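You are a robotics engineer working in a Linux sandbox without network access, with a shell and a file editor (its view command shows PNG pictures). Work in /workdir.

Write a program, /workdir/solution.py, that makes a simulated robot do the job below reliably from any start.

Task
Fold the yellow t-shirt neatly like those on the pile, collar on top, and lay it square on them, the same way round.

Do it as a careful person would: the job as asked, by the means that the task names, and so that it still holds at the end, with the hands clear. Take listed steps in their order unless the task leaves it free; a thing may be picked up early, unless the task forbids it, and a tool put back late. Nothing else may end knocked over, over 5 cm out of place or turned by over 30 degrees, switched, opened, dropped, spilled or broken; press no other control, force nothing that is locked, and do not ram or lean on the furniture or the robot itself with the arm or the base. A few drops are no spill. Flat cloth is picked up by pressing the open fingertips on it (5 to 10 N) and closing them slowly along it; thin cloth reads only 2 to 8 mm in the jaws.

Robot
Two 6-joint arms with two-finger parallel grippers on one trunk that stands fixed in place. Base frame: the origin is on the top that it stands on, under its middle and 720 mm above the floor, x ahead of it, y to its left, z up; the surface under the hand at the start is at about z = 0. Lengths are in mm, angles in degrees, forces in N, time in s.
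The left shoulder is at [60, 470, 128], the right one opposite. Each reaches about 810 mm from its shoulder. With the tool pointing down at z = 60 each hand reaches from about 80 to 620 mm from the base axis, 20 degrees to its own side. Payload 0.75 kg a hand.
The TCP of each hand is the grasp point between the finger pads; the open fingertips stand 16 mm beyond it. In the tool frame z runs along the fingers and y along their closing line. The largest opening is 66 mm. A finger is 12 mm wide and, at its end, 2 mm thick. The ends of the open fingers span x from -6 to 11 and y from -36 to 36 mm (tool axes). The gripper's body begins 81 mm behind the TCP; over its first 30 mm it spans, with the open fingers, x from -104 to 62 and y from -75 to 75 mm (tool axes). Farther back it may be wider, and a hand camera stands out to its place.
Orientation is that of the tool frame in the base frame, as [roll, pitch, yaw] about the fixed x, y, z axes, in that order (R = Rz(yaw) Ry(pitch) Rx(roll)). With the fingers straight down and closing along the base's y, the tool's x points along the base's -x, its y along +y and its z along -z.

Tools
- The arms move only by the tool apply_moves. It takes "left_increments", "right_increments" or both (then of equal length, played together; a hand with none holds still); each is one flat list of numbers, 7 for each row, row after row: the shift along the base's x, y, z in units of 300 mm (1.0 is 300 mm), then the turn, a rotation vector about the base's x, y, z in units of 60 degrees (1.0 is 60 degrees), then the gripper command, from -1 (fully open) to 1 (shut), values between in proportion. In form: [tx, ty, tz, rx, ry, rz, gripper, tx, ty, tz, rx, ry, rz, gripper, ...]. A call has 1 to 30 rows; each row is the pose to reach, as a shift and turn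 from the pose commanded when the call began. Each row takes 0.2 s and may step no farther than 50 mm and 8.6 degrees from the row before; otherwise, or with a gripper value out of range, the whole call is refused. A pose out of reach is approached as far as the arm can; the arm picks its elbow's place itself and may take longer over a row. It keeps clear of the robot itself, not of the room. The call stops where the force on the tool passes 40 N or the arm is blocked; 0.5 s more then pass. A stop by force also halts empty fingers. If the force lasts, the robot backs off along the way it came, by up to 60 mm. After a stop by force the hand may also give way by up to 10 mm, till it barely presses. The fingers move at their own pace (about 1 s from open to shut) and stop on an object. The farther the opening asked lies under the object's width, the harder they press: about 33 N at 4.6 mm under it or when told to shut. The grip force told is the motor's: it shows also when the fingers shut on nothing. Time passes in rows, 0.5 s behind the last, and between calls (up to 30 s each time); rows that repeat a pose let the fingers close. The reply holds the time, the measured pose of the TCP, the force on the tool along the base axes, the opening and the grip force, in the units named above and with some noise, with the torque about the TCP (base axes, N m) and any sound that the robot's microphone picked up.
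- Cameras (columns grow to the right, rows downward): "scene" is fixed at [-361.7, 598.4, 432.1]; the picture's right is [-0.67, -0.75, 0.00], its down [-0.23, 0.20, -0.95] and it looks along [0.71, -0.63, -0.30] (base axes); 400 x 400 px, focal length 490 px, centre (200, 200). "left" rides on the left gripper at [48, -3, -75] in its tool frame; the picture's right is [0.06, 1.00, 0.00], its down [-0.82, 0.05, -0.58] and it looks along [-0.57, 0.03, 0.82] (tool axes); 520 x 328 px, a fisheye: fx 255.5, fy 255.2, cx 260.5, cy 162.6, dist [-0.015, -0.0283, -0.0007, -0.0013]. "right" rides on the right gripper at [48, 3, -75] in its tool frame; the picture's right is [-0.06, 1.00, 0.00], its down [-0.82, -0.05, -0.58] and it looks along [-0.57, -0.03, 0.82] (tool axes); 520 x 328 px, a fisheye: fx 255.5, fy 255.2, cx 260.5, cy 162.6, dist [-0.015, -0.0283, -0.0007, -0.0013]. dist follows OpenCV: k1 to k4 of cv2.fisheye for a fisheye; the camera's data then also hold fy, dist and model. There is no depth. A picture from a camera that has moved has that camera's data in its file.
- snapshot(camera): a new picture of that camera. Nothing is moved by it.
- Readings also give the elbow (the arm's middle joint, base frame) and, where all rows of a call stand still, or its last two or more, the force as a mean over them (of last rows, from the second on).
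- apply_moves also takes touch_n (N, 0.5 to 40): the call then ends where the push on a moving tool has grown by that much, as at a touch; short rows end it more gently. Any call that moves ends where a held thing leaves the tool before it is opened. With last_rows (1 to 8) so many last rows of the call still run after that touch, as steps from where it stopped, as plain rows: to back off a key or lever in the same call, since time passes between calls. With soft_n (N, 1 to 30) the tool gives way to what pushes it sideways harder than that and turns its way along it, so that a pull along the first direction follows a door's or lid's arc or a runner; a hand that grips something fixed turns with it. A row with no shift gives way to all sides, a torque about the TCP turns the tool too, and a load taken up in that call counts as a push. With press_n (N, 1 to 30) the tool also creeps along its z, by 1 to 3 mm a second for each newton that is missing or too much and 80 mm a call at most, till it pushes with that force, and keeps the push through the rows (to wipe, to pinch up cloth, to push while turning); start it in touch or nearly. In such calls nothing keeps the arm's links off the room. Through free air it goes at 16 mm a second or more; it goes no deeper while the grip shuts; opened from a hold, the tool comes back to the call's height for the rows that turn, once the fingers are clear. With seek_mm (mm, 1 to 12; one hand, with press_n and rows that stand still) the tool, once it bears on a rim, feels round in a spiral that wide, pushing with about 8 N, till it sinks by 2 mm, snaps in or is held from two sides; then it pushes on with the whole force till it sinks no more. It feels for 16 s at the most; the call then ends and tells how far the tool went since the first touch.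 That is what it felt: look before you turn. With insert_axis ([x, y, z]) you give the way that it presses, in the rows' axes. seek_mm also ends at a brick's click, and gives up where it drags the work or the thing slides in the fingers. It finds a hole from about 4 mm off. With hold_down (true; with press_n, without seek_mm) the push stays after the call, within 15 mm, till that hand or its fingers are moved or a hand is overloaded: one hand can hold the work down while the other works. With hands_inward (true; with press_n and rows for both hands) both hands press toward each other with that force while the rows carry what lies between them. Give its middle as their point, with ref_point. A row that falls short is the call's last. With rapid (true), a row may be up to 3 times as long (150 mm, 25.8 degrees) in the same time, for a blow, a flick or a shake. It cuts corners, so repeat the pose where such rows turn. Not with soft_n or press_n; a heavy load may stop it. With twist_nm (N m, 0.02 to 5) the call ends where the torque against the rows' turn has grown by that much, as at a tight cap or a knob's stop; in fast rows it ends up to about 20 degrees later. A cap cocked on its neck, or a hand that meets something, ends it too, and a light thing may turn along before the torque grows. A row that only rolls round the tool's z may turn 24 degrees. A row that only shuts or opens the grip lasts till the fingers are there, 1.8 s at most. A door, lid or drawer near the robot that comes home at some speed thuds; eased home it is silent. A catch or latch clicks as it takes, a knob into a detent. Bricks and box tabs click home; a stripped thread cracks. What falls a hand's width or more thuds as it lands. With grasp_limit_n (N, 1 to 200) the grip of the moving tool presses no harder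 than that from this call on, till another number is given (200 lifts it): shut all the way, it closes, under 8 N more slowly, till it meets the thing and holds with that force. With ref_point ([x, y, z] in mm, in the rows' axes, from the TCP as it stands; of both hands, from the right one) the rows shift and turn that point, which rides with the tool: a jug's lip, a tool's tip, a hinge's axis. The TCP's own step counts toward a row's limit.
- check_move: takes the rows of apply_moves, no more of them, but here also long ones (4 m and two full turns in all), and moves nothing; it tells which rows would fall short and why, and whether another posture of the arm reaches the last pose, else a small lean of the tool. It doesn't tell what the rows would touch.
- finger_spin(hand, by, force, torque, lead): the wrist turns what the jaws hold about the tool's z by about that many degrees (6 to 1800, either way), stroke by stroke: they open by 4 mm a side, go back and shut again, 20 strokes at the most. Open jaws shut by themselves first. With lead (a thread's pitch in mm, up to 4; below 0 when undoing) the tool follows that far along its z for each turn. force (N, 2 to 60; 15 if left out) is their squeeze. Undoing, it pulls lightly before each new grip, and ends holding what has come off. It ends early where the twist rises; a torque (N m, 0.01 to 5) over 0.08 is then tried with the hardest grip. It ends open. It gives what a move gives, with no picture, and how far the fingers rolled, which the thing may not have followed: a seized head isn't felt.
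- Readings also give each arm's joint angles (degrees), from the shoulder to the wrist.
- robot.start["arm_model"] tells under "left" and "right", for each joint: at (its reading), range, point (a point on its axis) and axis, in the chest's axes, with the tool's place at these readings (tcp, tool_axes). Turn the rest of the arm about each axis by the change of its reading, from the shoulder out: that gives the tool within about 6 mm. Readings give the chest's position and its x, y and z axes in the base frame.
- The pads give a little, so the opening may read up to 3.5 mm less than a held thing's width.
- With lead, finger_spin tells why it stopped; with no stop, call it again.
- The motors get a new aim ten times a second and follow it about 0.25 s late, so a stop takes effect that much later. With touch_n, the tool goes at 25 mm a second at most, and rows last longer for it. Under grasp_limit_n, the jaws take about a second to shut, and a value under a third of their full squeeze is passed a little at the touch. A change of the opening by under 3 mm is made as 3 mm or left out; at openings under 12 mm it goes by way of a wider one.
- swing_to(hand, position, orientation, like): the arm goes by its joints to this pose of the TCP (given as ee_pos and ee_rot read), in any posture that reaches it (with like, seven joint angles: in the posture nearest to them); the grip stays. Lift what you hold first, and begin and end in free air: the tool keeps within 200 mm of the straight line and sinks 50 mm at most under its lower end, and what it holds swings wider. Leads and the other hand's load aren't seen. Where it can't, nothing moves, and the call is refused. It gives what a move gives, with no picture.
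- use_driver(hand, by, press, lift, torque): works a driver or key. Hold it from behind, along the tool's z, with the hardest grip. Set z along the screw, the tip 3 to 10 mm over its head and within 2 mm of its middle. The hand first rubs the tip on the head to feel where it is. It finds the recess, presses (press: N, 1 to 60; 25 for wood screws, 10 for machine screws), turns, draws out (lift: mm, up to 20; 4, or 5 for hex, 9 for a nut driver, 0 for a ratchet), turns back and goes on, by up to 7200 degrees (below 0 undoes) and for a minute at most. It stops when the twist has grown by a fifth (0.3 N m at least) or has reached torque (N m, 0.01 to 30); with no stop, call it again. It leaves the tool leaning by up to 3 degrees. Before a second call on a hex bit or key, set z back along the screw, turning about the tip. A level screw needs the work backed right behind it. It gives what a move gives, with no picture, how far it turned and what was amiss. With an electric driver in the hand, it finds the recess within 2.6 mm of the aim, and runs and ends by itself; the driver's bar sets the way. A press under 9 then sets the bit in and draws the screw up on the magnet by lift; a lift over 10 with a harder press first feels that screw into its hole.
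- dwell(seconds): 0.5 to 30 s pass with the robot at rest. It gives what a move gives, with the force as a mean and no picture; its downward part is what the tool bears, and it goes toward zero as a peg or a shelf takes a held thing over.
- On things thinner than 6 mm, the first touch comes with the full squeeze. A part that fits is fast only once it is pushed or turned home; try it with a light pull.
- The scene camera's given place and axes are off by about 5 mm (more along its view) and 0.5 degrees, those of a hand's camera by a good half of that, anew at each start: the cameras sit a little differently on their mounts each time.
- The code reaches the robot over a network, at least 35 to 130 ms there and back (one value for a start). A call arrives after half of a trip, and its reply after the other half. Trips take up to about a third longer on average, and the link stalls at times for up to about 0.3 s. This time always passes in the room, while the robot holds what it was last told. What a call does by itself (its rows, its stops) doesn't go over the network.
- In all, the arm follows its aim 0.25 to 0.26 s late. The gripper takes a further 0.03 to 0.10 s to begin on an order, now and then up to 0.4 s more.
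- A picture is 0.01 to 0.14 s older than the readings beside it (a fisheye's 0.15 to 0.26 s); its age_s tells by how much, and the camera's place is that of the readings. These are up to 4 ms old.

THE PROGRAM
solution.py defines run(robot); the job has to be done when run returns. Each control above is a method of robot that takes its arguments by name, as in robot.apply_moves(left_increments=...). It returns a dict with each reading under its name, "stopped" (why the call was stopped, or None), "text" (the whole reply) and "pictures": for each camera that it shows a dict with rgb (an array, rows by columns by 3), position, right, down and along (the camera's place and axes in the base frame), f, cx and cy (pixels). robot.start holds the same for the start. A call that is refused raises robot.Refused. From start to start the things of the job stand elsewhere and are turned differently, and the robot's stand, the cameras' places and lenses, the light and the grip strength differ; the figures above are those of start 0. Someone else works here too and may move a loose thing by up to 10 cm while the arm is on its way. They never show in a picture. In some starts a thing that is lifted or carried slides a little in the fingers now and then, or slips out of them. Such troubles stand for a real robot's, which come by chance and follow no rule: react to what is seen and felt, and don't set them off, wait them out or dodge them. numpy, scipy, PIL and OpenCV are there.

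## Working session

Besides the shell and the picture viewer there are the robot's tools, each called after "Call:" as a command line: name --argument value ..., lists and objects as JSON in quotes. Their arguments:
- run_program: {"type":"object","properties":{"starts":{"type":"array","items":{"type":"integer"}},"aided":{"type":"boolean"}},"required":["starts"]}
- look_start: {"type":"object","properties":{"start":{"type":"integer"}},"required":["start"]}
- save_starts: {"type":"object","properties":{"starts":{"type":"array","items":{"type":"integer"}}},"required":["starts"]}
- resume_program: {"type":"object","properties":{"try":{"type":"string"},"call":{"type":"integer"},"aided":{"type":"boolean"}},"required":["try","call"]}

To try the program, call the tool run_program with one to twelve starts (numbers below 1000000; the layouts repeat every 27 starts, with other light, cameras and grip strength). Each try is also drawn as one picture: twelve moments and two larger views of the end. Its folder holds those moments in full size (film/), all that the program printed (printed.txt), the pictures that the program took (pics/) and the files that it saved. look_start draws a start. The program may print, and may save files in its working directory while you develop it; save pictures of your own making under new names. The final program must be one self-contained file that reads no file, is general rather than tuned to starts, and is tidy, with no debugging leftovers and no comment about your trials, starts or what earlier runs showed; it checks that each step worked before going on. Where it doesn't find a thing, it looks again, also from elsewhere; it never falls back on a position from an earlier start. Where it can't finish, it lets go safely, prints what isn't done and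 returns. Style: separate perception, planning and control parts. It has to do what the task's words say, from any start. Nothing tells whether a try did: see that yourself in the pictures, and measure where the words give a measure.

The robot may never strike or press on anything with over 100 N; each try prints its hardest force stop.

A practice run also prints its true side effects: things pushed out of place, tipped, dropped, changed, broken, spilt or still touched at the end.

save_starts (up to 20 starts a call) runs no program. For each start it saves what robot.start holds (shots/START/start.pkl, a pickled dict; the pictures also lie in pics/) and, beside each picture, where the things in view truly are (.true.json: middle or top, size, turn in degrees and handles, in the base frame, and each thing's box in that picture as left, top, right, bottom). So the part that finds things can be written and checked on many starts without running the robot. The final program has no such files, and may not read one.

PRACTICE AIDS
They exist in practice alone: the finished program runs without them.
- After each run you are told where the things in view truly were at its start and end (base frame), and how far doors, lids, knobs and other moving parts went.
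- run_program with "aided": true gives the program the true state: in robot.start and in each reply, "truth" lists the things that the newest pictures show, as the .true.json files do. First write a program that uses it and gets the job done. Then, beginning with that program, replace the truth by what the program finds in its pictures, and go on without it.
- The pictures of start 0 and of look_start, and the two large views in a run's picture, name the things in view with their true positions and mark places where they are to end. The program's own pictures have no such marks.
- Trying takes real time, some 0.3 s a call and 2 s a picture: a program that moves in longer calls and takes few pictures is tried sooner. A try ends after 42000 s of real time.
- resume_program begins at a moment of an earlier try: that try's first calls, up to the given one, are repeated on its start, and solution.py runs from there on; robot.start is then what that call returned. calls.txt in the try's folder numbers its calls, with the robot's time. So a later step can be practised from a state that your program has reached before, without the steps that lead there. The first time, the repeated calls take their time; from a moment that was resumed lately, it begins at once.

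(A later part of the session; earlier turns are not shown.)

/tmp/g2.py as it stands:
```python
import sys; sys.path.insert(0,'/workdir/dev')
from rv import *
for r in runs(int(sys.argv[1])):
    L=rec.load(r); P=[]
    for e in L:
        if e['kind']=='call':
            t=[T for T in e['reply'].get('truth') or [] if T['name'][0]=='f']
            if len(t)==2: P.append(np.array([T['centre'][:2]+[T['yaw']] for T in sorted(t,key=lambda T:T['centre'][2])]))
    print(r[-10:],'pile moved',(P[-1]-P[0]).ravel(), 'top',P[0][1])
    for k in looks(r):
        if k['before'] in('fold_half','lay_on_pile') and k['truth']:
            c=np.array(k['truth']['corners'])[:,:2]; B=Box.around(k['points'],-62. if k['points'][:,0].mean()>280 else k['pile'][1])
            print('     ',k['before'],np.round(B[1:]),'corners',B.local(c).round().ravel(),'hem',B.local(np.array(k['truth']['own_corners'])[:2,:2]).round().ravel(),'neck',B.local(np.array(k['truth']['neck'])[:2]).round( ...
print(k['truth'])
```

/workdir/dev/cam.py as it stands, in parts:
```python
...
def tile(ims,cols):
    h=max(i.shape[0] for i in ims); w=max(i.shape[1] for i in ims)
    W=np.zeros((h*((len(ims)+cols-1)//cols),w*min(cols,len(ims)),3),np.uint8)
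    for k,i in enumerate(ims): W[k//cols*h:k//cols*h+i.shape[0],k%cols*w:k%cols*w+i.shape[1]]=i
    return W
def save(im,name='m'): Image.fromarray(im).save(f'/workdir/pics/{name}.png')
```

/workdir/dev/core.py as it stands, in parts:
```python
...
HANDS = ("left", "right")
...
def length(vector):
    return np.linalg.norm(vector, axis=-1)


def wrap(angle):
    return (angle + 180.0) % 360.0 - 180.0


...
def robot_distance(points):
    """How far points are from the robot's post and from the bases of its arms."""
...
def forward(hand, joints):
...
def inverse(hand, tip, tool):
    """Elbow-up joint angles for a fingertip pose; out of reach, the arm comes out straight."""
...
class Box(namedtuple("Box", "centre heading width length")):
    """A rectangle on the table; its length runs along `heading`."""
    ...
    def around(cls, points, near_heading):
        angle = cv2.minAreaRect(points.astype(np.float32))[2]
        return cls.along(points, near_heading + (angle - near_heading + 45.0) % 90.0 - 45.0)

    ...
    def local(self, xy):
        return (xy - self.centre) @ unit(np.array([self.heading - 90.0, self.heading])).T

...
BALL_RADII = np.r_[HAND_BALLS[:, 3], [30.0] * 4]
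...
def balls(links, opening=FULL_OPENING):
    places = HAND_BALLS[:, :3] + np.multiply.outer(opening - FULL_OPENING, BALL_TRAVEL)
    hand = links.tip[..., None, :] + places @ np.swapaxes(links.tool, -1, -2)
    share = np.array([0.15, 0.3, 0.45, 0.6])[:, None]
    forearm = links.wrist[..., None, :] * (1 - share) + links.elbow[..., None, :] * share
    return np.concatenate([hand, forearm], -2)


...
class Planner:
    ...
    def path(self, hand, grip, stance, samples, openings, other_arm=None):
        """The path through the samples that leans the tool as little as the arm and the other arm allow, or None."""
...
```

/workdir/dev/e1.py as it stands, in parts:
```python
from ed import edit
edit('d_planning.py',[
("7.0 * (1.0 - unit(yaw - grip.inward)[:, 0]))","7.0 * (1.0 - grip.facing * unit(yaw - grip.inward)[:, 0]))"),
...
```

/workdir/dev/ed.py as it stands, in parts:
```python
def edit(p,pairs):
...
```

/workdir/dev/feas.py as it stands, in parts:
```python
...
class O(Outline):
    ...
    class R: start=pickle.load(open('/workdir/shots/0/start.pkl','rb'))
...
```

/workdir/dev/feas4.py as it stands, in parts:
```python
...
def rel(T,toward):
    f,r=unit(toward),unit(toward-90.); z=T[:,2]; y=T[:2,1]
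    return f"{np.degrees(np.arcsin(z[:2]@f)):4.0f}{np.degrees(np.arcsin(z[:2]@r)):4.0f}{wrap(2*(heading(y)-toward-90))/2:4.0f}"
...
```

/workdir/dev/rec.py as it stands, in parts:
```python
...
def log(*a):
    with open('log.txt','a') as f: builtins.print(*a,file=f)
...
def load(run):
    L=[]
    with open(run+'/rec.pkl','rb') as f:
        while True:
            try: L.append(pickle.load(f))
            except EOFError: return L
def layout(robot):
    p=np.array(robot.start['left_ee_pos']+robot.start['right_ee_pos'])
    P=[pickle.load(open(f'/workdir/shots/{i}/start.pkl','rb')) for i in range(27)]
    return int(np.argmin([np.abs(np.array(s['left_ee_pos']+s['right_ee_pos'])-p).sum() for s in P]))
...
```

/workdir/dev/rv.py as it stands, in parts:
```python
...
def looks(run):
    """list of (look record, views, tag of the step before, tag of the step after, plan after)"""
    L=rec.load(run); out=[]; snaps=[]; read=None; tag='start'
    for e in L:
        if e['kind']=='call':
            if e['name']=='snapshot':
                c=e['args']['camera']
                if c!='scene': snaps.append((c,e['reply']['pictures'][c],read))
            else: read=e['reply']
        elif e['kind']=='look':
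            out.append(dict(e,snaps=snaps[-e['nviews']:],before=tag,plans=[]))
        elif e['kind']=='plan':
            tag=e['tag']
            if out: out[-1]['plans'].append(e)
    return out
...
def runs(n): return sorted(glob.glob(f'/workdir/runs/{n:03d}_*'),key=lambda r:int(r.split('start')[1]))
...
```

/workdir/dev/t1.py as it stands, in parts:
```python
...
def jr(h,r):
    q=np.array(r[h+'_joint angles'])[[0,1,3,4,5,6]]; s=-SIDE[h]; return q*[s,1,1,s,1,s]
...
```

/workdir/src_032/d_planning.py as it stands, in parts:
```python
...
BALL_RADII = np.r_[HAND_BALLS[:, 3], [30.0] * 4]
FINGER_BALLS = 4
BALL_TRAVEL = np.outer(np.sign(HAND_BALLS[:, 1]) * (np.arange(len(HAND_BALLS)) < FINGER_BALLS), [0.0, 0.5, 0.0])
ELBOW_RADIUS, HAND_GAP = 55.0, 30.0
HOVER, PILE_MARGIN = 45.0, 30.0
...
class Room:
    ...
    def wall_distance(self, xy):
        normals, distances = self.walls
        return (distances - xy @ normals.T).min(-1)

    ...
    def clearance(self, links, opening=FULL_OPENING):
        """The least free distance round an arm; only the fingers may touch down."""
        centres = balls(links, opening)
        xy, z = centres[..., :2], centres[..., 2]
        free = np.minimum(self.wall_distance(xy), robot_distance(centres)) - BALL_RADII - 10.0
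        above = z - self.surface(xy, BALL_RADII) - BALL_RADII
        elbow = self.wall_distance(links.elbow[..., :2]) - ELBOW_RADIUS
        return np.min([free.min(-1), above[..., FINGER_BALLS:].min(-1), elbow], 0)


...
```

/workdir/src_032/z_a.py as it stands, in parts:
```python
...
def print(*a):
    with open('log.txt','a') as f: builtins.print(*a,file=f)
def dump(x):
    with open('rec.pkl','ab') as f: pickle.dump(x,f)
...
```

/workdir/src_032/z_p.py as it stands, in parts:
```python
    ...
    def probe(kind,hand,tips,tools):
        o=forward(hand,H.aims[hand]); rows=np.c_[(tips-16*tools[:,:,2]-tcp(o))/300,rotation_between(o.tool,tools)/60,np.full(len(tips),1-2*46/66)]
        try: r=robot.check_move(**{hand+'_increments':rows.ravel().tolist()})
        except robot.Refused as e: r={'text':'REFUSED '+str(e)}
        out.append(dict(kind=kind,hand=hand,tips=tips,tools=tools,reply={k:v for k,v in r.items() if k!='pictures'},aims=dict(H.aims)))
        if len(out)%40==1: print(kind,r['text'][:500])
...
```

View /workdir/runs/032_start79/film.png

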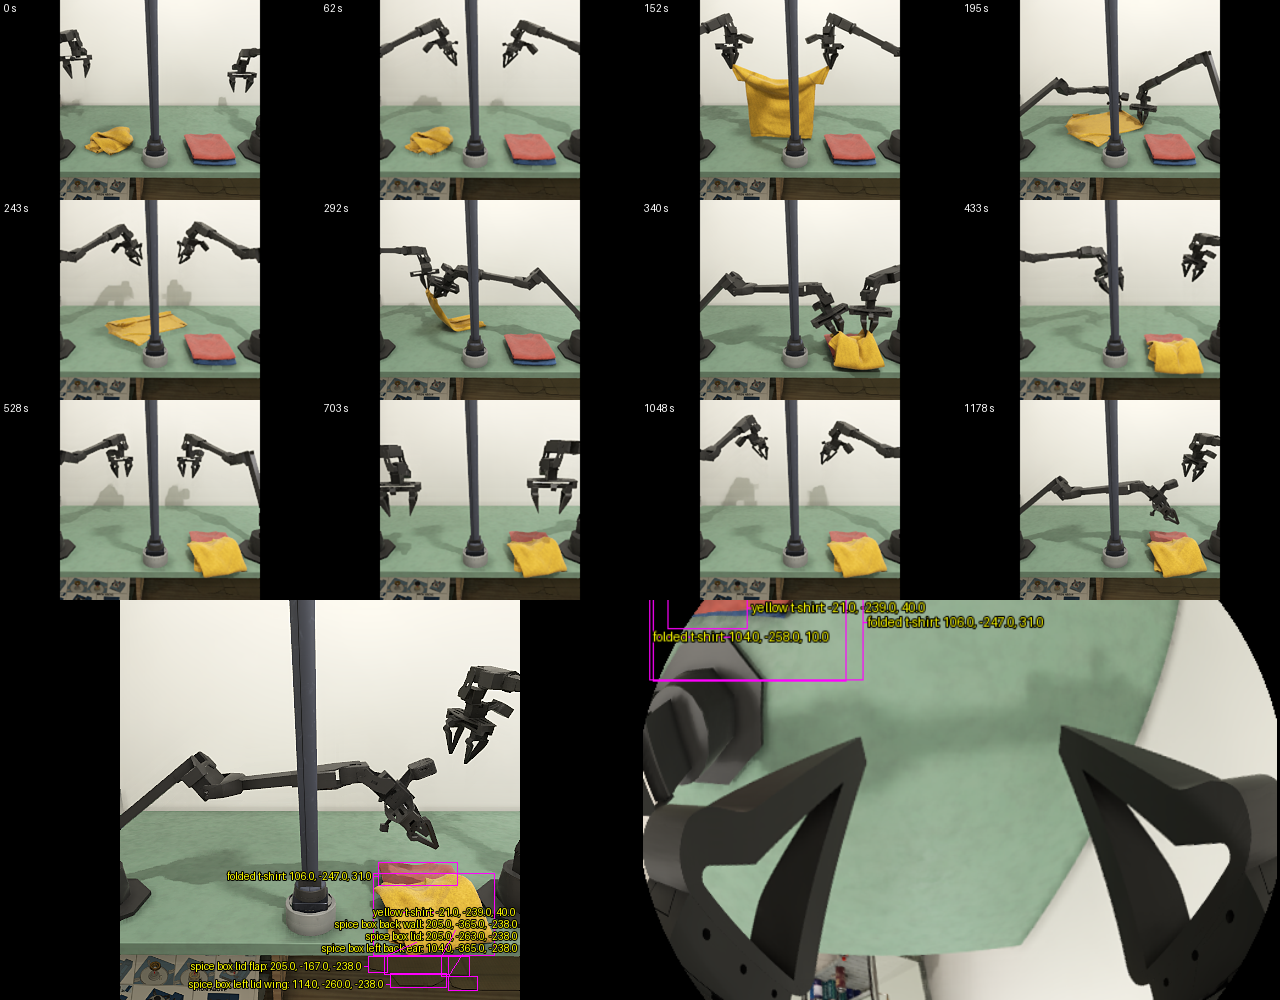

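```bash
cd /workdir; python3 /tmp/g2.py 32 2>&1 | cut -c1-250 | tail -14; grep "  pile" runs/032_start79/log.txt | tr '\n' ' ' | cut -c1-700; echo; grep -rh -i "check_move" runs/*/calls.txt | head -3 | cut -c1-300; grep -l check_move runs/*/calls.txt | head; grep -rn "check_move" dev/*.py src*/z_*.py | head -5 | cut -c1-250
```

```text
      fold_half [-71. 194. 216.] corners [-101.   91.  -94.  -99.   80. -100.   97.   83.] hem [-67.  95.  55.  59.] neck [-21. 111.] 40.0
32_start75 pile moved [0. 0. 0. 0. 0. 0.] top [  53. -247.  -97.]
      fold_half [-77. 215. 222.] corners [ -80.   89.  -85. -114.  101. -110.   97.   76.] hem [-58.  46.  47.  62.] neck [-18. 100.] 47.0
      fold_half [-71. 202. 231.] corners [ -88.   85.  -83. -115.  102. -115.   90.   61.] hem [-38.  39.  62.  42.] neck [ -9. 105.] 51.0
      lay_on_pile [ -9. 211. 222.] corners [ -99.   90.  -81. -112.  103.  -98.   58.  102.] hem [-58.  47.  58.  49.] neck [-20. 106.] 90.0
32_start76 pile moved [ 4.  7. -6.  5.  3. -6.] top [  70. -258.  -99.]
      fold_half [-61. 199. 228.] corners [ -80.  104.  -78. -115.   99. -106.   68.  100.] hem [-47.  74.  83.  49.] neck [-14. 115.] 38.0
      lay_on_pile [-19. 235. 336.] corners [-98. 127. -96. -61.  79. -33.  68. 129.] hem [-90.  97.  57. 112.] neck [-55. 134.] 98.0
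      fold_half [-66. 199. 231.] corners [ -67.   93.  -73. -101.   95. -113.   77.  101.] hem [-17.  51.  62.  58.] neck [ -2. 113.] 54.0
32_start79 pile moved [ 25. -26.  -5.  27. -22.  -6.] top [  79. -225.  -87.]
      fold_half [-71. 189. 222.] corners [ -75.  104.  -78. -109.   97. -107.   84.   99.] hem [-20.  68.  59.  65.] neck [  4. 108.] 37.0
      lay_on_pile [ 12. 223. 332.] corners [ 92. 132. -78. 152. -89.  17.  79. -21.] hem [-28. 116.  65. 108.] neck [ -1. 150.] 97.0
      lay_on_pile [ 11. 239. 330.] corners [ 94. 134. -76. 153. -87.  19.  82. -19.] hem [-26. 118.  68. 110.] neck [  2. 152.] 97.0
{'name': 'yellow t-shirt', 'centre': [-21.0, -239.0, 40.0], 'corners': [[83.0, -298.0, 62.0], [52.0, -131.0, 43.0], [-98.0, -174.0, 5.0], [-67.0, -338.0, 2.0]], 'top_z': 94.0, 'own_corners': [[32.0, -190.0, 58.0], [52.0, -287.0, 52.0], [0.0, -292.0, 
  pile [1.9 0.  0.9]   pile [-2.5  0.3 -0.9]   pile [ 1.2  1.1 -0.9]   pile [-0.7  1.  -0.3]   pile [ 1.2 -1.9  1.1]   pile [-1.6 -0.5  1.2]   pile [ 1.   0.1 -0.7]   pile unseen   pile unseen   pile unseen   pile unseen   pile unseen   pile unseen   pile unseen   pile unseen   pile unseen   pile unseen   pile unseen   pile unseen   pile unseen   pile unseen 

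5 6.7 s check_move
6 6.8 s check_move
7 7.0 s check_move
runs/023_start0/calls.txt
src/z_p.py:9:        try: r=robot.check_move(**{hand+'_increments':rows.ravel().tolist()})
src_024/z_p.py:9:        try: r=robot.check_move(**{hand+'_increments':rows.ravel().tolist()})
src_025/z_p.py:9:        try: r=robot.check_move(**{hand+'_increments':rows.ravel().tolist()})
src_026/z_p.py:9:        try: r=robot.check_move(**{hand+'_increments':rows.ravel().tolist()})
src_027/z_p.py:9:        try: r=robot.check_move(**{hand+'_increments':rows.ravel().tolist()})
```

```bash
cd /workdir; cat src/z_p.py; head -c 1500 runs/023_start0/log.txt; echo; cat > /tmp/g3.py <<'EOF'
import sys; sys.path.insert(0,'/workdir/dev')
from rv import *
np.set_printoptions(precision=0,suppress=True,linewidth=200)
for s in sys.argv[2:]:
    last=None
    for e in rec.load(f'/workdir/runs/{int(sys.argv[1]):03d}_start{s}'):
        if e['kind']=='call':
            T=[t for t in e['reply'].get('truth') or [] if t['name'].startswith('folded') and t['centre'][2]>20]
            if T:
                c=np.array(T[0]['centre'][:2])
                if last is not None and length(c-last)>2.5: print(s,'call',ln,'->',e['n'],e['tag'],last,c)
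                last=c; ln=e['n']
EOF
python3 /tmp/g3.py 32 79 76 69 64 56 71
```

```text
import pickle,time
def run(robot):
    room=Room(); H=Hands(robot,room); H.bend_elbows(); rng=np.random.default_rng(int(robot.start['left_ee_pos'][0]*10)); out=[]; t0=time.time()
    def go(poses):
        H.travel({h:H.arms[h].joints(np.array(p,float),T) for h,(p,T) in poses.items()}); H.anchor()
    def probe(kind,hand,tips,tools):
        o=forward(hand,H.aims[hand]); rows=np.c_[(tips-16*tools[:,:,2]-tcp(o))/300,rotation_between(o.tool,tools)/60,np.full(len(tips),1-2*46/66)]
        try: r=robot.check_move(**{hand+'_increments':rows.ravel().tolist()})
        except robot.Refused as e: r={'text':'REFUSED '+str(e)}
        out.append(dict(kind=kind,hand=hand,tips=tips,tools=tools,reply={k:v for k,v in r.items() if k!='pictures'},aims=dict(H.aims)))
        if len(out)%40==1: print(kind,r['text'][:500])
    for yaw in(0.,90.,180.):
        go({'right':((200,-270,200),tool_axes(yaw,np.zeros(2)))})
        for _ in range(30):
            a=rng.uniform(40,115); z=rng.choice([10,50,55,60,100,150]); T=tool_axes(yaw+rng.uniform(-25,25),rng.uniform(-20,20,2))
            r=np.linspace(250,76,30); tips=at_height(SHOULDER['right'][:2]+r[:,None]*unit(a),z)
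            probe('base','right',tips,np.repeat(T[None],30,0))
    for yaw in(0.,180.,60.):
        go({'left':((200,-100,240),tool_axes(yaw,np.array([0.,-30.])))})
        for _ in range(30):
            y=rng.uniform(-190,-70); z=rng.choice([60,130,200,240]); T=tool_axes(yaw+rng.uniform(-25,25),np.array([rng.uniform(-30,10),-rng.uniform(25,50)]))
            tips=np.c_[np.linspace(120,-112,30),np.full(30,y),np.full(30,z)]
            probe('post','left',tips,np.repeat(T[None],30,0))
    for yr in(0.,180.,90.):
      for yl in(0.,180.,90.):
        go({'right':((250,-160,80),tool_axes(yr,np.array([0.,15.]))),'left':((250,100,80),tool_axes(yl,np.array([0.,-20.])))})
        for _ in range(12):
            T=tool_axes(yl+rng.uniform(-25,25),np.array([rng.uniform(-20,20),-rng.uniform(5,45)]))
            tips=np.c_[np.full(30,250+rng.uniform(-20,20)),np.linspace(50,-124,30),np.full(30,80.)]
            probe('hand','left',tips,np.repeat(T[None],30,0))
    pickle.dump(out,open('probe.pkl','wb')); print(len(out),time.time()-t0)

79 call 328 -> 329 drag [  79. -225.] [  84. -232.]
79 call 329 -> 330 drag [  84. -232.] [  95. -235.]
79 call 331 -> 332 drag [  95. -235.] [ 106. -247.]
76 call 415 -> 416 drag [  71. -258.] [  75. -255.]
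69 call 220 -> 221 drag [ 180. -246.] [ 178. -248.]
69 call 620 -> 621 lay_on_pile [ 178. -248.] [ 181. -248.]
71 call 319 -> 320 drag [  59. -225.] [  57. -223.]head: cannot open 'runs/023_start0/log.txt' for reading: No such file or directory
```

```bash
cd /workdir; cat > /tmp/b2.py <<'EOF'
import sys,pickle,glob,re; sys.path.insert(0,'/workdir/dev')
from rv import *
np.set_printoptions(precision=0,suppress=True,linewidth=200)
P=pickle.load(open('/workdir/runs/023_start0/probe.pkl','rb'))
n=0
for p in P:
    if p['kind']=='post':
        n+=1
        if n in(1,2,35,70): print({k:str(v)[:700] for k,v in p['reply'].items() if k!='text'})
def clear(L):
    c=balls(L,12.); return robot_distance(c)-BALL_RADII
for r in runs(32):
    if 'fell short' not in open(r+'/log.txt').read(): continue
    for e in rec.load(r):
        if e['kind']=='call' and e['name']=='apply_moves' and 'body' in e['reply']['text']:
            L=forward('left',jr('left',e['reply'])); print(r[-2:],e['n'],clear(L))
EOF
python3 /tmp/b2.py; sed -n '/call 303/,/call 354/p' runs/032_start79/log.txt | cut -c1-170
```

```text
{'stopped': 'None', 'left hand would fall short': "row 15, 16, 17, 18, 19, 20, 21, 22, 23, 24, 25, 26, 27, 28, 29, 30 (row 15: the arm would meet the robot's body; short by 7.0 mm and 0.0 degrees; no clear posture reaches the last pose from here; it does with the tool turned by [-18.0, -16.0, 18.0] degrees about the base axes)"}
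{'stopped': 'None', 'left hand would fall short': "row 18, 19, 20, 21, 22, 23, 24, 25, 26, 27, 28, 29, 30 (row 18: the arm would meet the robot's body; short by 7.0 mm and 0.0 degrees; no clear posture reaches the last pose from here)"}
{'stopped': 'None', 'left hand would fall short': "row 30 (row 30: the arm would meet the robot's body; short by 5.0 mm and 0.0 degrees; another posture of the arm reaches the last pose)"}
{'stopped': 'None', 'left hand would fall short': "row 11, 12, 13, 14, 15, 16, 17, 18, 19, 20, 21, 22, 23, 24, 25, 26, 27, 28, 29, 30 (row 11: the arm would meet the robot's body; short by 6.0 mm and 0.0 degrees; no clear posture reaches the last pose from here; it does with the tool turned by [0.0, -23.0, 20.0] degrees about the base axes)"}
76 343 [162. 149. 127. 106. 111.  74.  45.  71. 118.  80.  38.  17.   8.  22.  54.  92.]
76 416 [ 60.  45.  61.  39. 101.  48.  -1.  58.  74.  61.  54.  74.  61.  57.  71.  97.]
76 418 [ 58.  43.  61.  37. 100.  47.  -2.  57.  76.  61.  54.  74.  61.  58.  72.  99.]
76 445 [141. 149. 112. 129.  83. 103. 138. 147.  46.  74.  86.  68.  38.  15.  18.  44.]
79 263 [162. 148. 129. 104. 122.  76.  34.  90.  98.  71.  42.  21.  10.  22.  53.  91.]
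79 582 [106. 102. 142. 135. 112. 122. 150. 100. 157. 123.  82.  56.  29.  14.  26.  57.]
STEP drag call 303 real 4418
Setback: the hands cannot reach the shirt as it lies
  pile unseen
STEP drag call 325 real 4506
  shift [ 17.5 -15.7]
  [329] t=437.7 real 83 l [ -90.1 -149.3   23.4] F[-2.8  1.7 10.1] w45.2 
  [330] t=439.1 real 70 l [ -81.5 -147.7    8. ] F[-1.   1.7  3.2] w0.0 
Setback: the fingers caught too little cloth
  [332] t=441.0 real 66 l [ -79.  -155.    70.4] F[-0.1 -3.3 -2. ] w45.6 r [ 331.4 -387.   287.1] F[-0.3  0.1 -1. ] w66.1 
  pile unseen
STEP drag call 354 real 4973
```

```bash
cd /workdir; cat > /tmp/b3.py <<'EOF'
import sys,pickle,glob,re; sys.path.insert(0,'/workdir/dev')
from rv import *
np.set_printoptions(precision=0,suppress=True,linewidth=200)
P=pickle.load(open('/workdir/runs/023_start0/probe.pkl','rb'))
out=[]
for p in P:
    if p['kind']!='post': continue
    t=p['reply'].get('left hand would fall short','')
    m=re.search(r"\(row (\d+): ([^;]*); short by ([\d.]+) mm",t)
    if not m or 'body' not in m[2]: continue
    i=int(m[1])-1; tip=p['tips'][i]+[float(m[3]),0,0]
    if i==0: continue
    q=inverse('left',tip,p['tools'][i]); L=forward('left',q); c=robot_distance(balls(L,46.))-BALL_RADII
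    out.append((c.argmin(),c.min(),q,L.wrist))
for b in sorted(set(o[0] for o in out)): print(b,np.array(sorted(o[1] for o in out if o[0]==b)))
for o in sorted(out,key=lambda o:-o[1])[:14]: print(o[0],round(o[1]),o[2],o[3])
pickle.dump(out,open('/tmp/bound.pkl','wb'))
EOF
python3 /tmp/b3.py
```

```text
2 [14.]
3 [ 4. 10. 12. 12. 15. 15.]
4 [-2.  1.  2.  5.  5.]
6 [-6. -4. -4. -2. -2. -1. -1. -0.  1.  2.  4.  6.  6.  6.  6.  7.  8.  8.  8.  9.  9. 11.]
7 [-13. -12. -10.  -9.  -7.  -5.  -1.   6.   7.]
8 [-11. -10.  -6.  -3.  -2.  -1.  -1.  -1.   0.   1.   1.   2.   2.   2.   3.   3.   5.   5.   6.   7.   7.   8.  12.]
11 [-11.  -8.  -8.  -7.  -7.  -7.  -7.]
12 [13. 14. 18. 20.]
12 20 [ -95.   44.   57.  -10.   47. -100.] [ 10. -74. 242.]
12 18 [-98.  43.  45.  -3.  63.  88.] [-13. -72. 319.]
3 15 [ -89.   17.   78.  -22.   56. -106.] [ 66.  29. 375.]
3 15 [ -83.   19.   91.  -46.   46. -128.] [114.  37. 285.]
12 14 [-100.   47.   19.   -5.   77.  -96.] [-37. -55. 411.]
2 14 [-88.  17.  81. -31.  51.  81.] [ 74.  29. 360.]
12 13 [-97.  41.  56. -30.  47. -75.] [ -6. -64. 283.]
3 12 [-92.  30.  81.   2.  44. -86.] [ 45. -10. 254.]
8 12 [-83.  25.  94. -18.  25. 109.] [116.  31. 230.]
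3 12 [-82.  17. 103. -71.  34. -83.] [116.  70. 252.]
6 11 [ -96.   39.   66.    9.   48. -125.] [  4. -52. 250.]
3 10 [-82.  21. 106. -66.  23. -27.] [114.  70. 206.]
6 9 [ -87.   16.   94.  -22.   37. -135.] [ 82.  49. 301.]
6 9 [-94.  23.  78.  -2.  49. -93.] [ 27.   4. 318.]
```

```bash
cd /workdir; cat dev/feas.py | head -40 | cut -c1-200; cat > /tmp/e3.py <<'EOF'
import sys; sys.path.insert(0,'/workdir/dev')
from ed import edit
edit('d_planning.py',[
 ('''FINGER_BALLS = 4
''','''FINGER_BALLS = 4
ROBOT_MARGINS = np.r_[[10.0] * 2, [16.0] * 10, [28.0] * 4]
'''),
 ("free = np.minimum(self.wall_distance(xy), robot_distance(centres)) - BALL_RADII - 10.0","free = np.minimum(self.wall_distance(xy) - 10.0, robot_distance(centres) - ROBOT_MARGINS) - BALL_RADII")])
EOF
python3 /tmp/e3.py; python3 dev/build.py; cd dev; time python3 feas4.py "range(27)" "(92.,)"
```

```text
import sys,pickle,time; sys.path.insert(0,'/workdir/dev')
from core import *
LAY=pickle.load(open('/workdir/dev/layouts.pkl','rb'))
class O(Outline):
    def __init__(s,mask): s.mask=mask; s.field=CELL*signed_distance(mask); s.points=resample(border(mask),4.); s.centre=GRID[mask].mean(0)
def show(plan):
    d=''
    for h,p in plan.paths.items():
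        ln=np.degrees(np.arccos(np.clip(-p.tools[:,2,2],-1,1))); sk=wrap(2*(heading(p.tools[0][:,1])-plan.grips[h].closing))/2
        d+=f' {h[0]} sk{sk:3.0f} lean {ln[0]:2.0f}/{ln[plan.rests[1]]:2.0f}/{ln[plan.rests[-2]]:2.0f}'
    return d
def make(i):
    class R: start=pickle.load(open('/workdir/shots/0/start.pkl','rb'))
    job=Job(R); p,job.room.pile_top,job.room.walls,err,_=LAY[i]; job.room.pile=Box(*p)
    for h in HANDS: job.hands.arms[h].errors=err[h]
    job.placement=choose_placement(job.room,180.); job.out=[]
    def carry(plan,o): job.out.append(show(plan)); job.plan=plan
    job.hands.carry=carry; return job
def tryit(job,f,*a):
    t=time.time()
    try: f(*a)
    except Unreachable: job.out.append(' UNREACHABLE'.ljust(45))
    job.out[-1]+=f' {time.time()-t:2.0f}s'
FOLDS=[(1.,88.),(179.,88.)]
def chain(i,half=None,stack=None,shift=(0,-5)):
    job=make(i); f=job.placement.frame
    if half: job.HALF=half
    if stack: job.STACK=stack
    o=O(Shape(f.place(shift),f.heading,FOLDS).distance(GRID,SHIRT)<0); tryit(job,job.fold_half,o,o.long_box(f.heading))
    drawn=job.HALF[3]-SAG; g=Shape(f.place(np.add(shift,[0,drawn-8])),f.heading,FOLDS+[(90.,-6.)])
    o=O(g.distance(GRID,SHIRT)<0); tryit(job,job.lay_on_pile,o,Box.around(o.points,f.heading-180))
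    return f'{i:2d}'+' |'.join(job.out)
if __name__=='__main__':
    from multiprocessing import Pool
    L=eval(sys.argv[1]); a=eval(sys.argv[2]) if len(sys.argv)>2 else ()
    with Pool(2) as P:
        for s in P.starmap(chain,[(i,*a) for i in L]): print(s)
 0 l  -1   8 -10 | -16  39  -5 |  -5  18 -10 || r  33 -14  13 |   8  10   9 |  28 -12  12 op 60/30 [0, 24] 2s
 1 l  -1   8 -10 | -17  33  -5 |  -5  16 -10 || r  33 -14  13 |  14   9   9 |  29 -11  12 op 60/30 [0, 24] 2s
 2 l  33  14 -13 |  33  14 -13 |  33  14 -13 || r  -1  -8  10 |  -2 -10  10 |  -1 -10  10 op 60/30 [0, 24] 1s
 3 l  -1   8 -10 | -10  37  -8 |  -4  25 -10 || r  33 -14  13 |  18  11   8 |  24  -7  11 op 60/30 [0, 24] 2s
 4 l  19  12 -12 |  18  31 -16 |  20  22 -14 || r -15  -6   9 | -16  -3   9 | -15  -6   9 op 60/30 [0, 24] 2s
 5 l   5  10 -11 |   6  15 -11 |   5  10 -11 || r  23 -17  22 |  20 -21  23 |  22 -22  23 op 60/30 [0, 24] 3s
 6 l  19  12 -12 |  19  12 -12 |  19  12 -12 || r -15  -6   9 | -15 -11   8 | -13 -10   9 op 60/30 [0, 24] 1s
 7 l  -1   8 -10 |  -1  33 -11 |   2  28 -12 || r  33 -14  13 |  33 -14  13 |  27   1   9 op 60/30 [0, 24] 2s
 8 l  19  12 -12 |  18  36 -18 |  20  21 -14 || r -15  -6   9 | -16  -3   9 | -15  -6   9 op 60/30 [0, 24] 1s
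 9 l  19  12 -12 |  21  21 -14 |  21  16 -13 || r -15  -6   9 | -15  -6   9 | -15  -6   9 op 60/30 [0, 24] 1s
10 l   0   9  -0 |  -9  32   3 |  -2  17   0 || r  23 -17  22 |  23 -12  21 |  20 -13  21 op 60/30 [0, 24] 3s
11 l  -1   8 -10 | -13  36  -7 |  -4  20 -10 || r  23 -17  22 |  10   9  19 |  18 -13  21 op 60/30 [0, 24] 3s
12 l  19  12 -12 |  21  26 -15 |  22  21 -14 || r -15  -6   9 | -15  -3   9 | -18  -2   9 op 60/30 [0, 24] 1s
13 l  19  12 -12 |  20  17 -13 |  19  12 -12 || r -15  -6   9 | -15  -6   9 | -15  -6   9 op 60/30 [0, 24] 2s
14 UNREACHABLE 8s
15 l  26  13 -12 |  28  22 -15 |  30  21 -15 || r  -8  -7   9 |  -8  -1  10 | -11  -3  10 op 60/30 [0, 24] 1s
16 l  19  12 -12 |  18  27 -15 |  19  12 -12 || r -15  -6   9 | -15  -6   9 | -15  -6   9 op 60/30 [0, 24] 2s
17 l  -1   8 -10 |  -3  28 -11 |  -0  18 -10 || r  23 -17  22 |  23 -17  22 |  22  -8  20 op 60/30 [0, 24] 3s
18 l  12  11 -11 |   9  31 -14 |  12  16 -12 || r -29  -3   8 | -29  -3   8 | -29  -3   8 op 60/30 [0, 24] 2s
19 l  -1   8 -10 |  -4  28 -10 |  -1  13 -10 || r  23 -17  22 |  23 -17  22 |  21 -13  21 op 60/30 [0, 24] 3s
20 l  19  12 -12 |  21  21 -14 |  19  12 -12 || r -15  -6   9 | -14  -3   9 | -15  -6   9 op 60/30 [0, 24] 2s
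21 l   3   8  20 |   3  33  23 |   7  33  21 || r  19 -12  12 |  19 -12  12 |  19   9   8 op 60/30 [0, 24] 2s
22 l  -1   8 -10 |  -0  38 -13 |   6  47 -18 || r  33 -14  13 |  33 -14  13 |  27  16   5 op 60/30 [0, 24] 3s
23 l  -1   8 -10 |  -4  38 -11 |   1  38 -13 || r  33 -14  13 |  32  -9  11 |  14   7   9 op 60/30 [0, 24] 2s
24 l  19  12 -12 |  21  21 -14 |  19  12 -12 || r -15  -6   9 | -15  -6   9 | -15  -8   9 op 60/30 [0, 24] 1s
25 l  -1   8 -10 |  -5  33 -10 |  -1  23 -11 || r  23 -17  22 |  23 -17  22 |  19  -7  20 op 60/30 [0, 24] 3s
26 l  -1   8 -10 | -17  33  -6 |  -4  15 -10 || r  23 -17  22 |   6   7  20 |  23 -17  22 op 60/30 [0, 24] 3s
real	0m35.570s
user	1m8.118s
sys	0m0.820s
```

```bash
cd /workdir; cat > /tmp/q5.py <<'EOF'
import sys,pickle; sys.path.insert(0,'/workdir/dev')
from rv import *
from feas4 import rel
for r in runs(int(sys.argv[1])):
    K=looks(r); s=r.split('start')[1]
    for i,k in enumerate(K):
        for e in k['plans']:
            if e['tag']=='lay_on_pile':
                p=Box(*k['pile']); B=Box.around(k['points'],k['shape'][0][1]+180); R=e['rests']
                P=e['paths']['left'][0]; back=p.local(P[R[2],:2])[1]-p.local(P[R[1],:2])[1]
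                mg=[(robot_distance(balls(forward(h,inverse(h,*e['paths'][h])),12.))-BALL_RADII)[:,4:].min(0) for h in HANDS]
                print(s,i,f'B{B.centre.round()} {wrap(B.heading):.0f} P{p.heading:.0f}',' || '.join(h[0]+rel(T[0],B.heading)+' |'+rel(T[R[1]],p.heading)+' |'+rel(T[R[2]],p.heading) for h,(P,T) in e['paths'].items()),f'back {back:.0f} hand {mg[0][:8].min():.0f} arm {mg[0][8:].min():.0f} r {mg[1].min():.0f}')
EOF
python3 /tmp/q5.py 32
```

```text
56 14 B[396.  29.] -63 P-13 l  19  12 -12 |  21  21 -14 |  21  16 -13 || r -15  -6   9 | -15  -6   9 | -15  -6   9 back 125 hand 85 arm 78 r 51
59 6 B[369.   8.] -77 P-13 l  19  12 -12 |   5  17 -11 |  19  12 -12 || r -15  -6   9 | -33 -10   6 | -16 -11   8 back 99 hand 24 arm 29 r 34
61 6 B[385.  50.] -70 P-2 l  14  18 -32 |  13  33 -36 |  15  27 -34 || r  -1  -8  10 |   1   1  10 |  -4  -2  10 back 118 hand 37 arm 22 r 39
61 13 B[378.  62.] -55 P0 l  -1   8 -10 |  -2  33 -11 |   0  23 -11 || r  33 -14  13 |  33 -14  13 |  28  -4  10 back 113 hand 79 arm 73 r 17
64 6 B[423.  49.] -71 P17 l  21   8  -2 |  -3  32   1 |  19  16  -3 || r -29  -3   8 | -44  -3   6 | -29  -3   8 back 102 hand 29 arm 12 r 58
64 15 B[408.  41.] -70 P15 l  19  12 -12 |  -2  31 -11 |  18  18 -13 || r -29  -3   8 | -44  -3   6 | -29  -3   8 back 87 hand 32 arm 13 r 50
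69 20 B[430.  35.] -76 P-12 l  26  13 -12 |  28  22 -15 |  28  17 -13 || r  -1  -8  10 |  -1   2  10 |  -1  -8  10 back 112 hand 76 arm 62 r 35
71 6 B[373.  62.] -66 P-3 l   0   9   0 |  -1  34   0 |   1  19  -0 || r  33 -14  13 |  33 -14  13 |  32  -9  11 back 121 hand 31 arm 36 r 21
73 6 B[402.  36.] -70 P3 l  11   2  39 |   6  32  44 |  11  14  40 || r  17 -15  22 |  17 -15  22 |  15 -10  21 back 116 hand 18 arm 12 r 36
75 12 B[368.  15.] -71 P-8 l  12  11 -11 |  -1  36 -12 |  14  22 -13 || r -22  -5   8 | -31   7  10 | -23  13  12 back 99 hand 54 arm 42 r 42
76 9 B[378.  58.] -61 P-8 l  12  11 -11 |  13  35 -16 |  15  25 -14 || r -22  -5   8 | -15   8  11 | -27  17  13 back 122 hand 22 arm 10 r 40
79 6 B[390.  60.] -71 P5 l   8   7   9 |   3  37  11 |   8  27   9 || r  23 -17  22 |  23 -17  22 |  20 -10  21 back 118 hand 31 arm 21 r 23
```

```bash
cd /workdir; cat /tmp/r1.py; python3 /tmp/r1.py 32 "[(55,0),(55,9),(69,0),(69,9)]" 9
```

```text
import sys,pickle; sys.path.insert(0,'/workdir/dev')
from rv import *
def rows(n,items,cols,name='a',res=3.):
    ims=[]
    for s,lo in items:
        K=looks(f'/workdir/runs/{n:03d}_start{s}'); row=[]
        for i in range(lo,min(len(K),lo+cols)):
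            k=K[i]; t=Top(views(k),k['height'],x=(60,680),y=(-230,470),res=res)
            if k['truth']: t.truth(k['truth'])
            t.text(f"{s}#{i} {k['before']} {k['truth']['lies_open']}")
            for e in k['plans']: t.plan(e)
            row.append(t.im)
        ims+=(row+[row[0]*0]*cols)[:cols]
    save(tile(ims,cols),name)
if __name__=='__main__': rows(int(sys.argv[1]),eval(sys.argv[2]),int(sys.argv[3]))
```

View /workdir/pics/a.png

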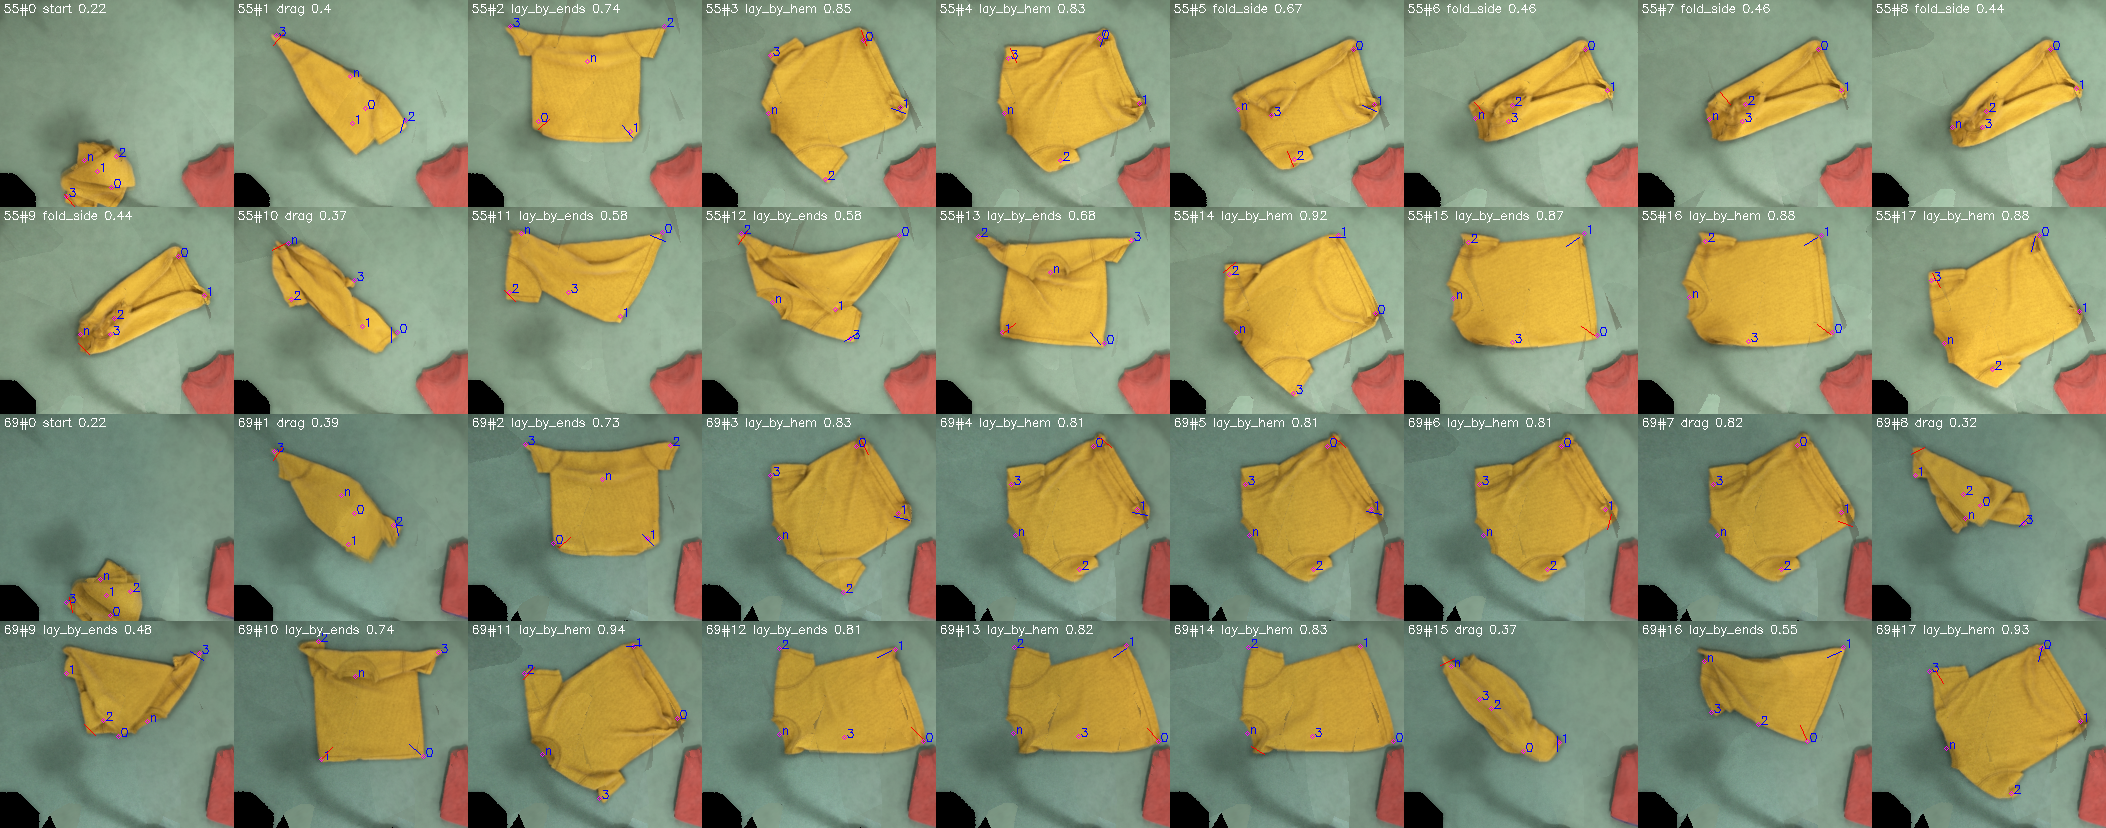

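```bash
cd /workdir; cat > /tmp/h1.py <<'EOF'
import sys,pickle; sys.path.insert(0,'/workdir/dev')
from rv import *
np.set_printoptions(precision=0,suppress=True,linewidth=200)
for n in map(int,sys.argv[1:]):
  for r in runs(n):
    K=looks(r); s=r.split('start')[1]
    for i,k in enumerate(K[:-1]):
        for e in k['plans']:
            if e['tag']=='lay_by_ends' and K[i+1]['truth']:
                T0,T=k['truth'],K[i+1]['truth']; C=np.array(T['own_corners']); R=e['rests']; P={h:e['paths'][h][0] for h in HANDS}
                who=[int(length(np.array(T0['own_corners'])[:,:2]-e['grips'][h][0]).argmin()) for h in HANDS]
                d=[length(np.array(T0['own_corners'])[:,:2]-e['grips'][h][0]).min() for h in HANDS]
                if set(who)!={2,3} or max(d)>70: continue
                pts=K[i+1]['points']; edge=[pts[np.abs(pts[:,1]-np.interp(t,[0,1],[C[0,1],C[1,1]]))<5,0].min() for t in(.15,.85)]
                print(n,s,i,who,np.array(d),'gap',round(length(P['left'][R[1]]-P['right'][R[1]])),'top x',round(P['left'][R[1],0]),'end x',round(P['left'][R[2],0]),'hem x',C[:2,0],'z',C[:2,2],'in',C[:2,0]-edge,'open',T['lies_open'])
EOF
python3 /tmp/h1.py 27 28 32
```

```text
27 3 1 [3, 2] [10.  7.] gap 426 top x 205 end x 590 hem x [267. 276.] z [2. 2.] in [ 4. 14.] open 0.74
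27 5 1 [3, 2] [ 5. 13.] gap 446 top x 162 end x 548 hem x [249. 217.] z [2. 2.] in [23.  0.] open 0.74
27 6 1 [3, 2] [17. 15.] gap 419 top x 205 end x 590 hem x [281. 311.] z [ 7. 13.] in [ 6. 21.] open 0.7
27 7 1 [3, 2] [ 4. 59.] gap 431 top x 205 end x 590 hem x [266. 304.] z [3. 5.] in [-12.  -1.] open 0.7
27 9 1 [3, 2] [9. 8.] gap 437 top x 205 end x 590 hem x [261. 269.] z [3. 9.] in [1. 4.] open 0.75
27 12 1 [3, 2] [11.  7.] gap 409 top x 205 end x 590 hem x [274. 308.] z [15. 11.] in [-1.  8.] open 0.67
27 14 1 [3, 2] [11.  5.] gap 416 top x 113 end x 498 hem x [169. 185.] z [2. 2.] in [ 2. 12.] open 0.69
27 17 1 [3, 2] [10. 16.] gap 446 top x 205 end x 590 hem x [270. 284.] z [3. 2.] in [12. 22.] open 0.75
27 19 1 [3, 2] [11.  8.] gap 429 top x 205 end x 590 hem x [257. 291.] z [10.  2.] in [ 4. 28.] open 0.73
27 22 1 [3, 2] [14. 24.] gap 435 top x 205 end x 590 hem x [258. 275.] z [2. 2.] in [-2.  0.] open 0.72
27 24 1 [3, 2] [5. 5.] gap 446 top x 205 end x 590 hem x [256. 306.] z [3. 4.] in [-6. 25.] open 0.74
28 28 1 [3, 2] [12. 13.] gap 416 top x 205 end x 590 hem x [259. 267.] z [3. 3.] in [2. 4.] open 0.74
28 29 1 [3, 2] [19. 61.] gap 414 top x 205 end x 590 hem x [317. 435.] z [12. 17.] in [-10.  54.] open 0.53
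28 29 6 [3, 2] [22. 10.] gap 446 top x 205 end x 590 hem x [273. 276.] z [2. 7.] in [ 8. 18.] open 0.76
28 29 16 [2, 3] [62.  9.] gap 413 top x 205 end x 590 hem x [301. 444.] z [11.  1.] in [-4. 52.] open 0.45
28 31 1 [3, 2] [12. 12.] gap 436 top x 205 end x 590 hem x [278. 314.] z [ 2. 12.] in [-10.   5.] open 0.71
28 31 10 [3, 2] [ 6. 11.] gap 441 top x 205 end x 590 hem x [285. 286.] z [2. 5.] in [ 5. 11.] open 0.68
28 35 1 [3, 2] [15. 27.] gap 433 top x 205 end x 590 hem x [287. 334.] z [2. 9.] in [-0. 14.] open 0.66
28 35 9 [3, 2] [15.  7.] gap 446 top x 205 end x 590 hem x [284. 262.] z [2. 7.] in [ 9. -0.] open 0.73
28 37 2 [3, 2] [23.  9.] gap 446 top x 205 end x 590 hem x [404. 520.] z [7. 8.] in [-32.  41.] open 0.35
28 37 7 [2, 3] [17. 18.] gap 446 top x 205 end x 590 hem x [259. 261.] z [8. 9.] in [-4. -9.] open 0.72
28 37 14 [2, 3] [16.  5.] gap 446 top x 205 end x 590 hem x [256. 266.] z [2. 8.] in [-6. -4.] open 0.73
28 38 2 [2, 3] [20.  9.] gap 397 top x 205 end x 590 hem x [279. 315.] z [ 3. 12.] in [-1.  5.] open 0.67
28 40 1 [3, 2] [13. 34.] gap 386 top x 205 end x 590 hem x [251. 286.] z [3. 3.] in [-2. 16.] open 0.68
28 40 10 [3, 2] [15.  6.] gap 446 top x 205 end x 590 hem x [275. 264.] z [ 2. 14.] in [-5. -1.] open 0.68
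28 41 1 [3, 2] [13. 14.] gap 446 top x 110 end x 495 hem x [168. 178.] z [11.  2.] in [ 0. 16.] open 0.77
28 42 1 [3, 2] [15. 13.] gap 443 top x 205 end x 590 hem x [267. 273.] z [2. 3.] in [10.  8.] open 0.75
28 43 1 [3, 2] [7. 6.] gap 446 top x 205 end x 590 hem x [268. 283.] z [7. 3.] in [0. 6.] open 0.73
28 43 10 [3, 2] [6. 4.] gap 446 top x 205 end x 590 hem x [280. 276.] z [2. 7.] in [2. 6.] open 0.69
28 48 1 [3, 2] [20.  6.] gap 446 top x 168 end x 552 hem x [226. 220.] z [11.  6.] in [-2. -2.] open 0.75
28 48 10 [3, 2] [16. 19.] gap 446 top x 168 end x 552 hem x [241. 247.] z [2. 2.] in [-4. 14.] open 0.7
28 49 1 [3, 2] [14. 24.] gap 431 top x 205 end x 590 hem x [256. 273.] z [7. 9.] in [-2.  0.] open 0.71
32 55 1 [3, 2] [13. 20.] gap 446 top x 205 end x 590 hem x [316. 288.] z [2. 2.] in [46. 30.] open 0.74
32 55 12 [2, 3] [14.  3.] gap 446 top x 205 end x 590 hem x [272. 305.] z [ 2. 12.] in [ 6. 20.] open 0.68
32 56 1 [3, 2] [12. 11.] gap 446 top x 205 end x 590 hem x [257. 287.] z [2. 2.] in [-6. 32.] open 0.75
32 56 9 [3, 2] [17. 11.] gap 446 top x 205 end x 590 hem x [283. 298.] z [2. 3.] in [ 5. 26.] open 0.69
32 59 1 [3, 2] [12. 10.] gap 446 top x 162 end x 548 hem x [215. 228.] z [3. 2.] in [ 2. 18.] open 0.79
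32 59 13 [3, 2] [6. 3.] gap 445 top x 162 end x 548 hem x [258. 239.] z [ 2. 11.] in [6. 9.] open 0.68
32 61 1 [3, 2] [11. 29.] gap 439 top x 205 end x 590 hem x [283. 277.] z [2. 2.] in [10. -0.] open 0.73
32 64 1 [3, 2] [9. 9.] gap 444 top x 205 end x 590 hem x [246. 271.] z [2. 3.] in [-16.   6.] open 0.73
32 68 1 [3, 2] [11. 10.] gap 433 top x 110 end x 495 hem x [158. 172.] z [2. 9.] in [-2.  4.] open 0.74
32 68 12 [3, 2] [38.  9.] gap 396 top x 110 end x 495 hem x [239. 173.] z [23. 12.] in [46. -2.] open 0.52
32 68 15 [2, 3] [10. 35.] gap 412 top x 110 end x 495 hem x [243. 184.] z [11.  5.] in [11. -6.] open 0.66
32 69 1 [3, 2] [14. 14.] gap 431 top x 205 end x 590 hem x [292. 307.] z [2. 2.] in [30. 47.] open 0.73
32 69 9 [2, 3] [49. 10.] gap 400 top x 205 end x 590 hem x [275. 267.] z [2. 2.] in [5. 7.] open 0.74
32 71 1 [3, 2] [ 8. 11.] gap 446 top x 205 end x 590 hem x [262. 282.] z [2. 2.] in [ 4. 17.] open 0.73
32 71 10 [2, 3] [ 3. 12.] gap 446 top x 205 end x 590 hem x [253. 285.] z [10.  2.] in [ 7. 25.] open 0.71
32 71 13 [2, 3] [6. 8.] gap 444 top x 205 end x 590 hem x [270. 287.] z [4. 2.] in [ 5. 10.] open 0.71
32 73 1 [3, 2] [16. 13.] gap 446 top x 205 end x 590 hem x [271. 274.] z [8. 2.] in [ 8. 16.] open 0.79
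32 75 1 [3, 2] [16. 61.] gap 417 top x 170 end x 555 hem x [221. 268.] z [2. 3.] in [-12.   8.] open 0.71
32 76 2 [2, 3] [17. 12.] gap 435 top x 205 end x 590 hem x [279. 322.] z [ 2. 12.] in [-3. 10.] open 0.64
32 79 1 [3, 2] [ 7. 13.] gap 446 top x 205 end x 590 hem x [259. 242.] z [2. 8.] in [-1. -6.] open 0.76
```

```bash
cd /workdir; cat > /tmp/h2.py <<'EOF'
import sys,pickle; sys.path.insert(0,'/workdir/dev')
from rv import *
np.set_printoptions(precision=0,suppress=True,linewidth=200)
ims=[]
for s in (55,69,56,71,79,64):
    r=f'/workdir/runs/032_start{s}'; n=0
    for e in rec.load(r):
        if e['kind']=='call' and e['tag']=='lay_by_ends':
            if e['name']=='apply_moves': last=e['reply']
            if e['name']=='snapshot' and e['args']['camera']=='scene' and last['left_ee_pos'][2]>250 and last['left_grip_width']<20:
                im=e['reply']['pictures']['scene']['rgb'].copy(); cv2.putText(im,f"{s} z{last['left_ee_pos'][2]:.0f} {last['right_ee_pos'][2]:.0f}",(2,12),0,.45,(0,0,0)); ims.append(cv2.resize(im,None,fx=1.3,fy=1.3))
                T=[t for t in e['reply']['truth'] if t['name'][0]=='y'][0]; print(s,np.array(last['left_ee_pos']),np.array(last['right_ee_pos']),np.array(T['own_corners']).tolist()); break
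save(tile(ims,3),'a')
EOF
python3 /tmp/h2.py
```

```text
55 [206. 332. 359.] [ 209. -104.  358.] [[206.0, 277.0, 26.0], [185.0, -21.0, 18.0], [219.0, -119.0, 346.0], [214.0, 346.0, 343.0]]
69 [206. 288. 358.] [ 201. -141.  358.] [[179.0, 226.0, 23.0], [176.0, -69.0, 20.0], [206.0, -135.0, 339.0], [204.0, 298.0, 351.0]]
56 [211. 300. 363.] [ 205. -152.  358.] [[176.0, 230.0, 19.0], [182.0, -61.0, 10.0], [207.0, -153.0, 349.0], [207.0, 305.0, 343.0]]
71 [201. 281. 359.] [ 212. -162.  359.] [[190.0, 207.0, 30.0], [175.0, -94.0, 39.0], [206.0, -156.0, 337.0], [206.0, 293.0, 343.0]]
79 [211. 293. 360.] [ 210. -162.  357.] [[185.0, 225.0, 23.0], [178.0, -71.0, 12.0], [204.0, -159.0, 348.0], [208.0, 300.0, 345.0]]
64 [202. 329. 358.] [ 204. -122.  354.] [[180.0, 244.0, 23.0], [186.0, -46.0, 25.0], [205.0, -115.0, 342.0], [199.0, 327.0, 346.0]]
```

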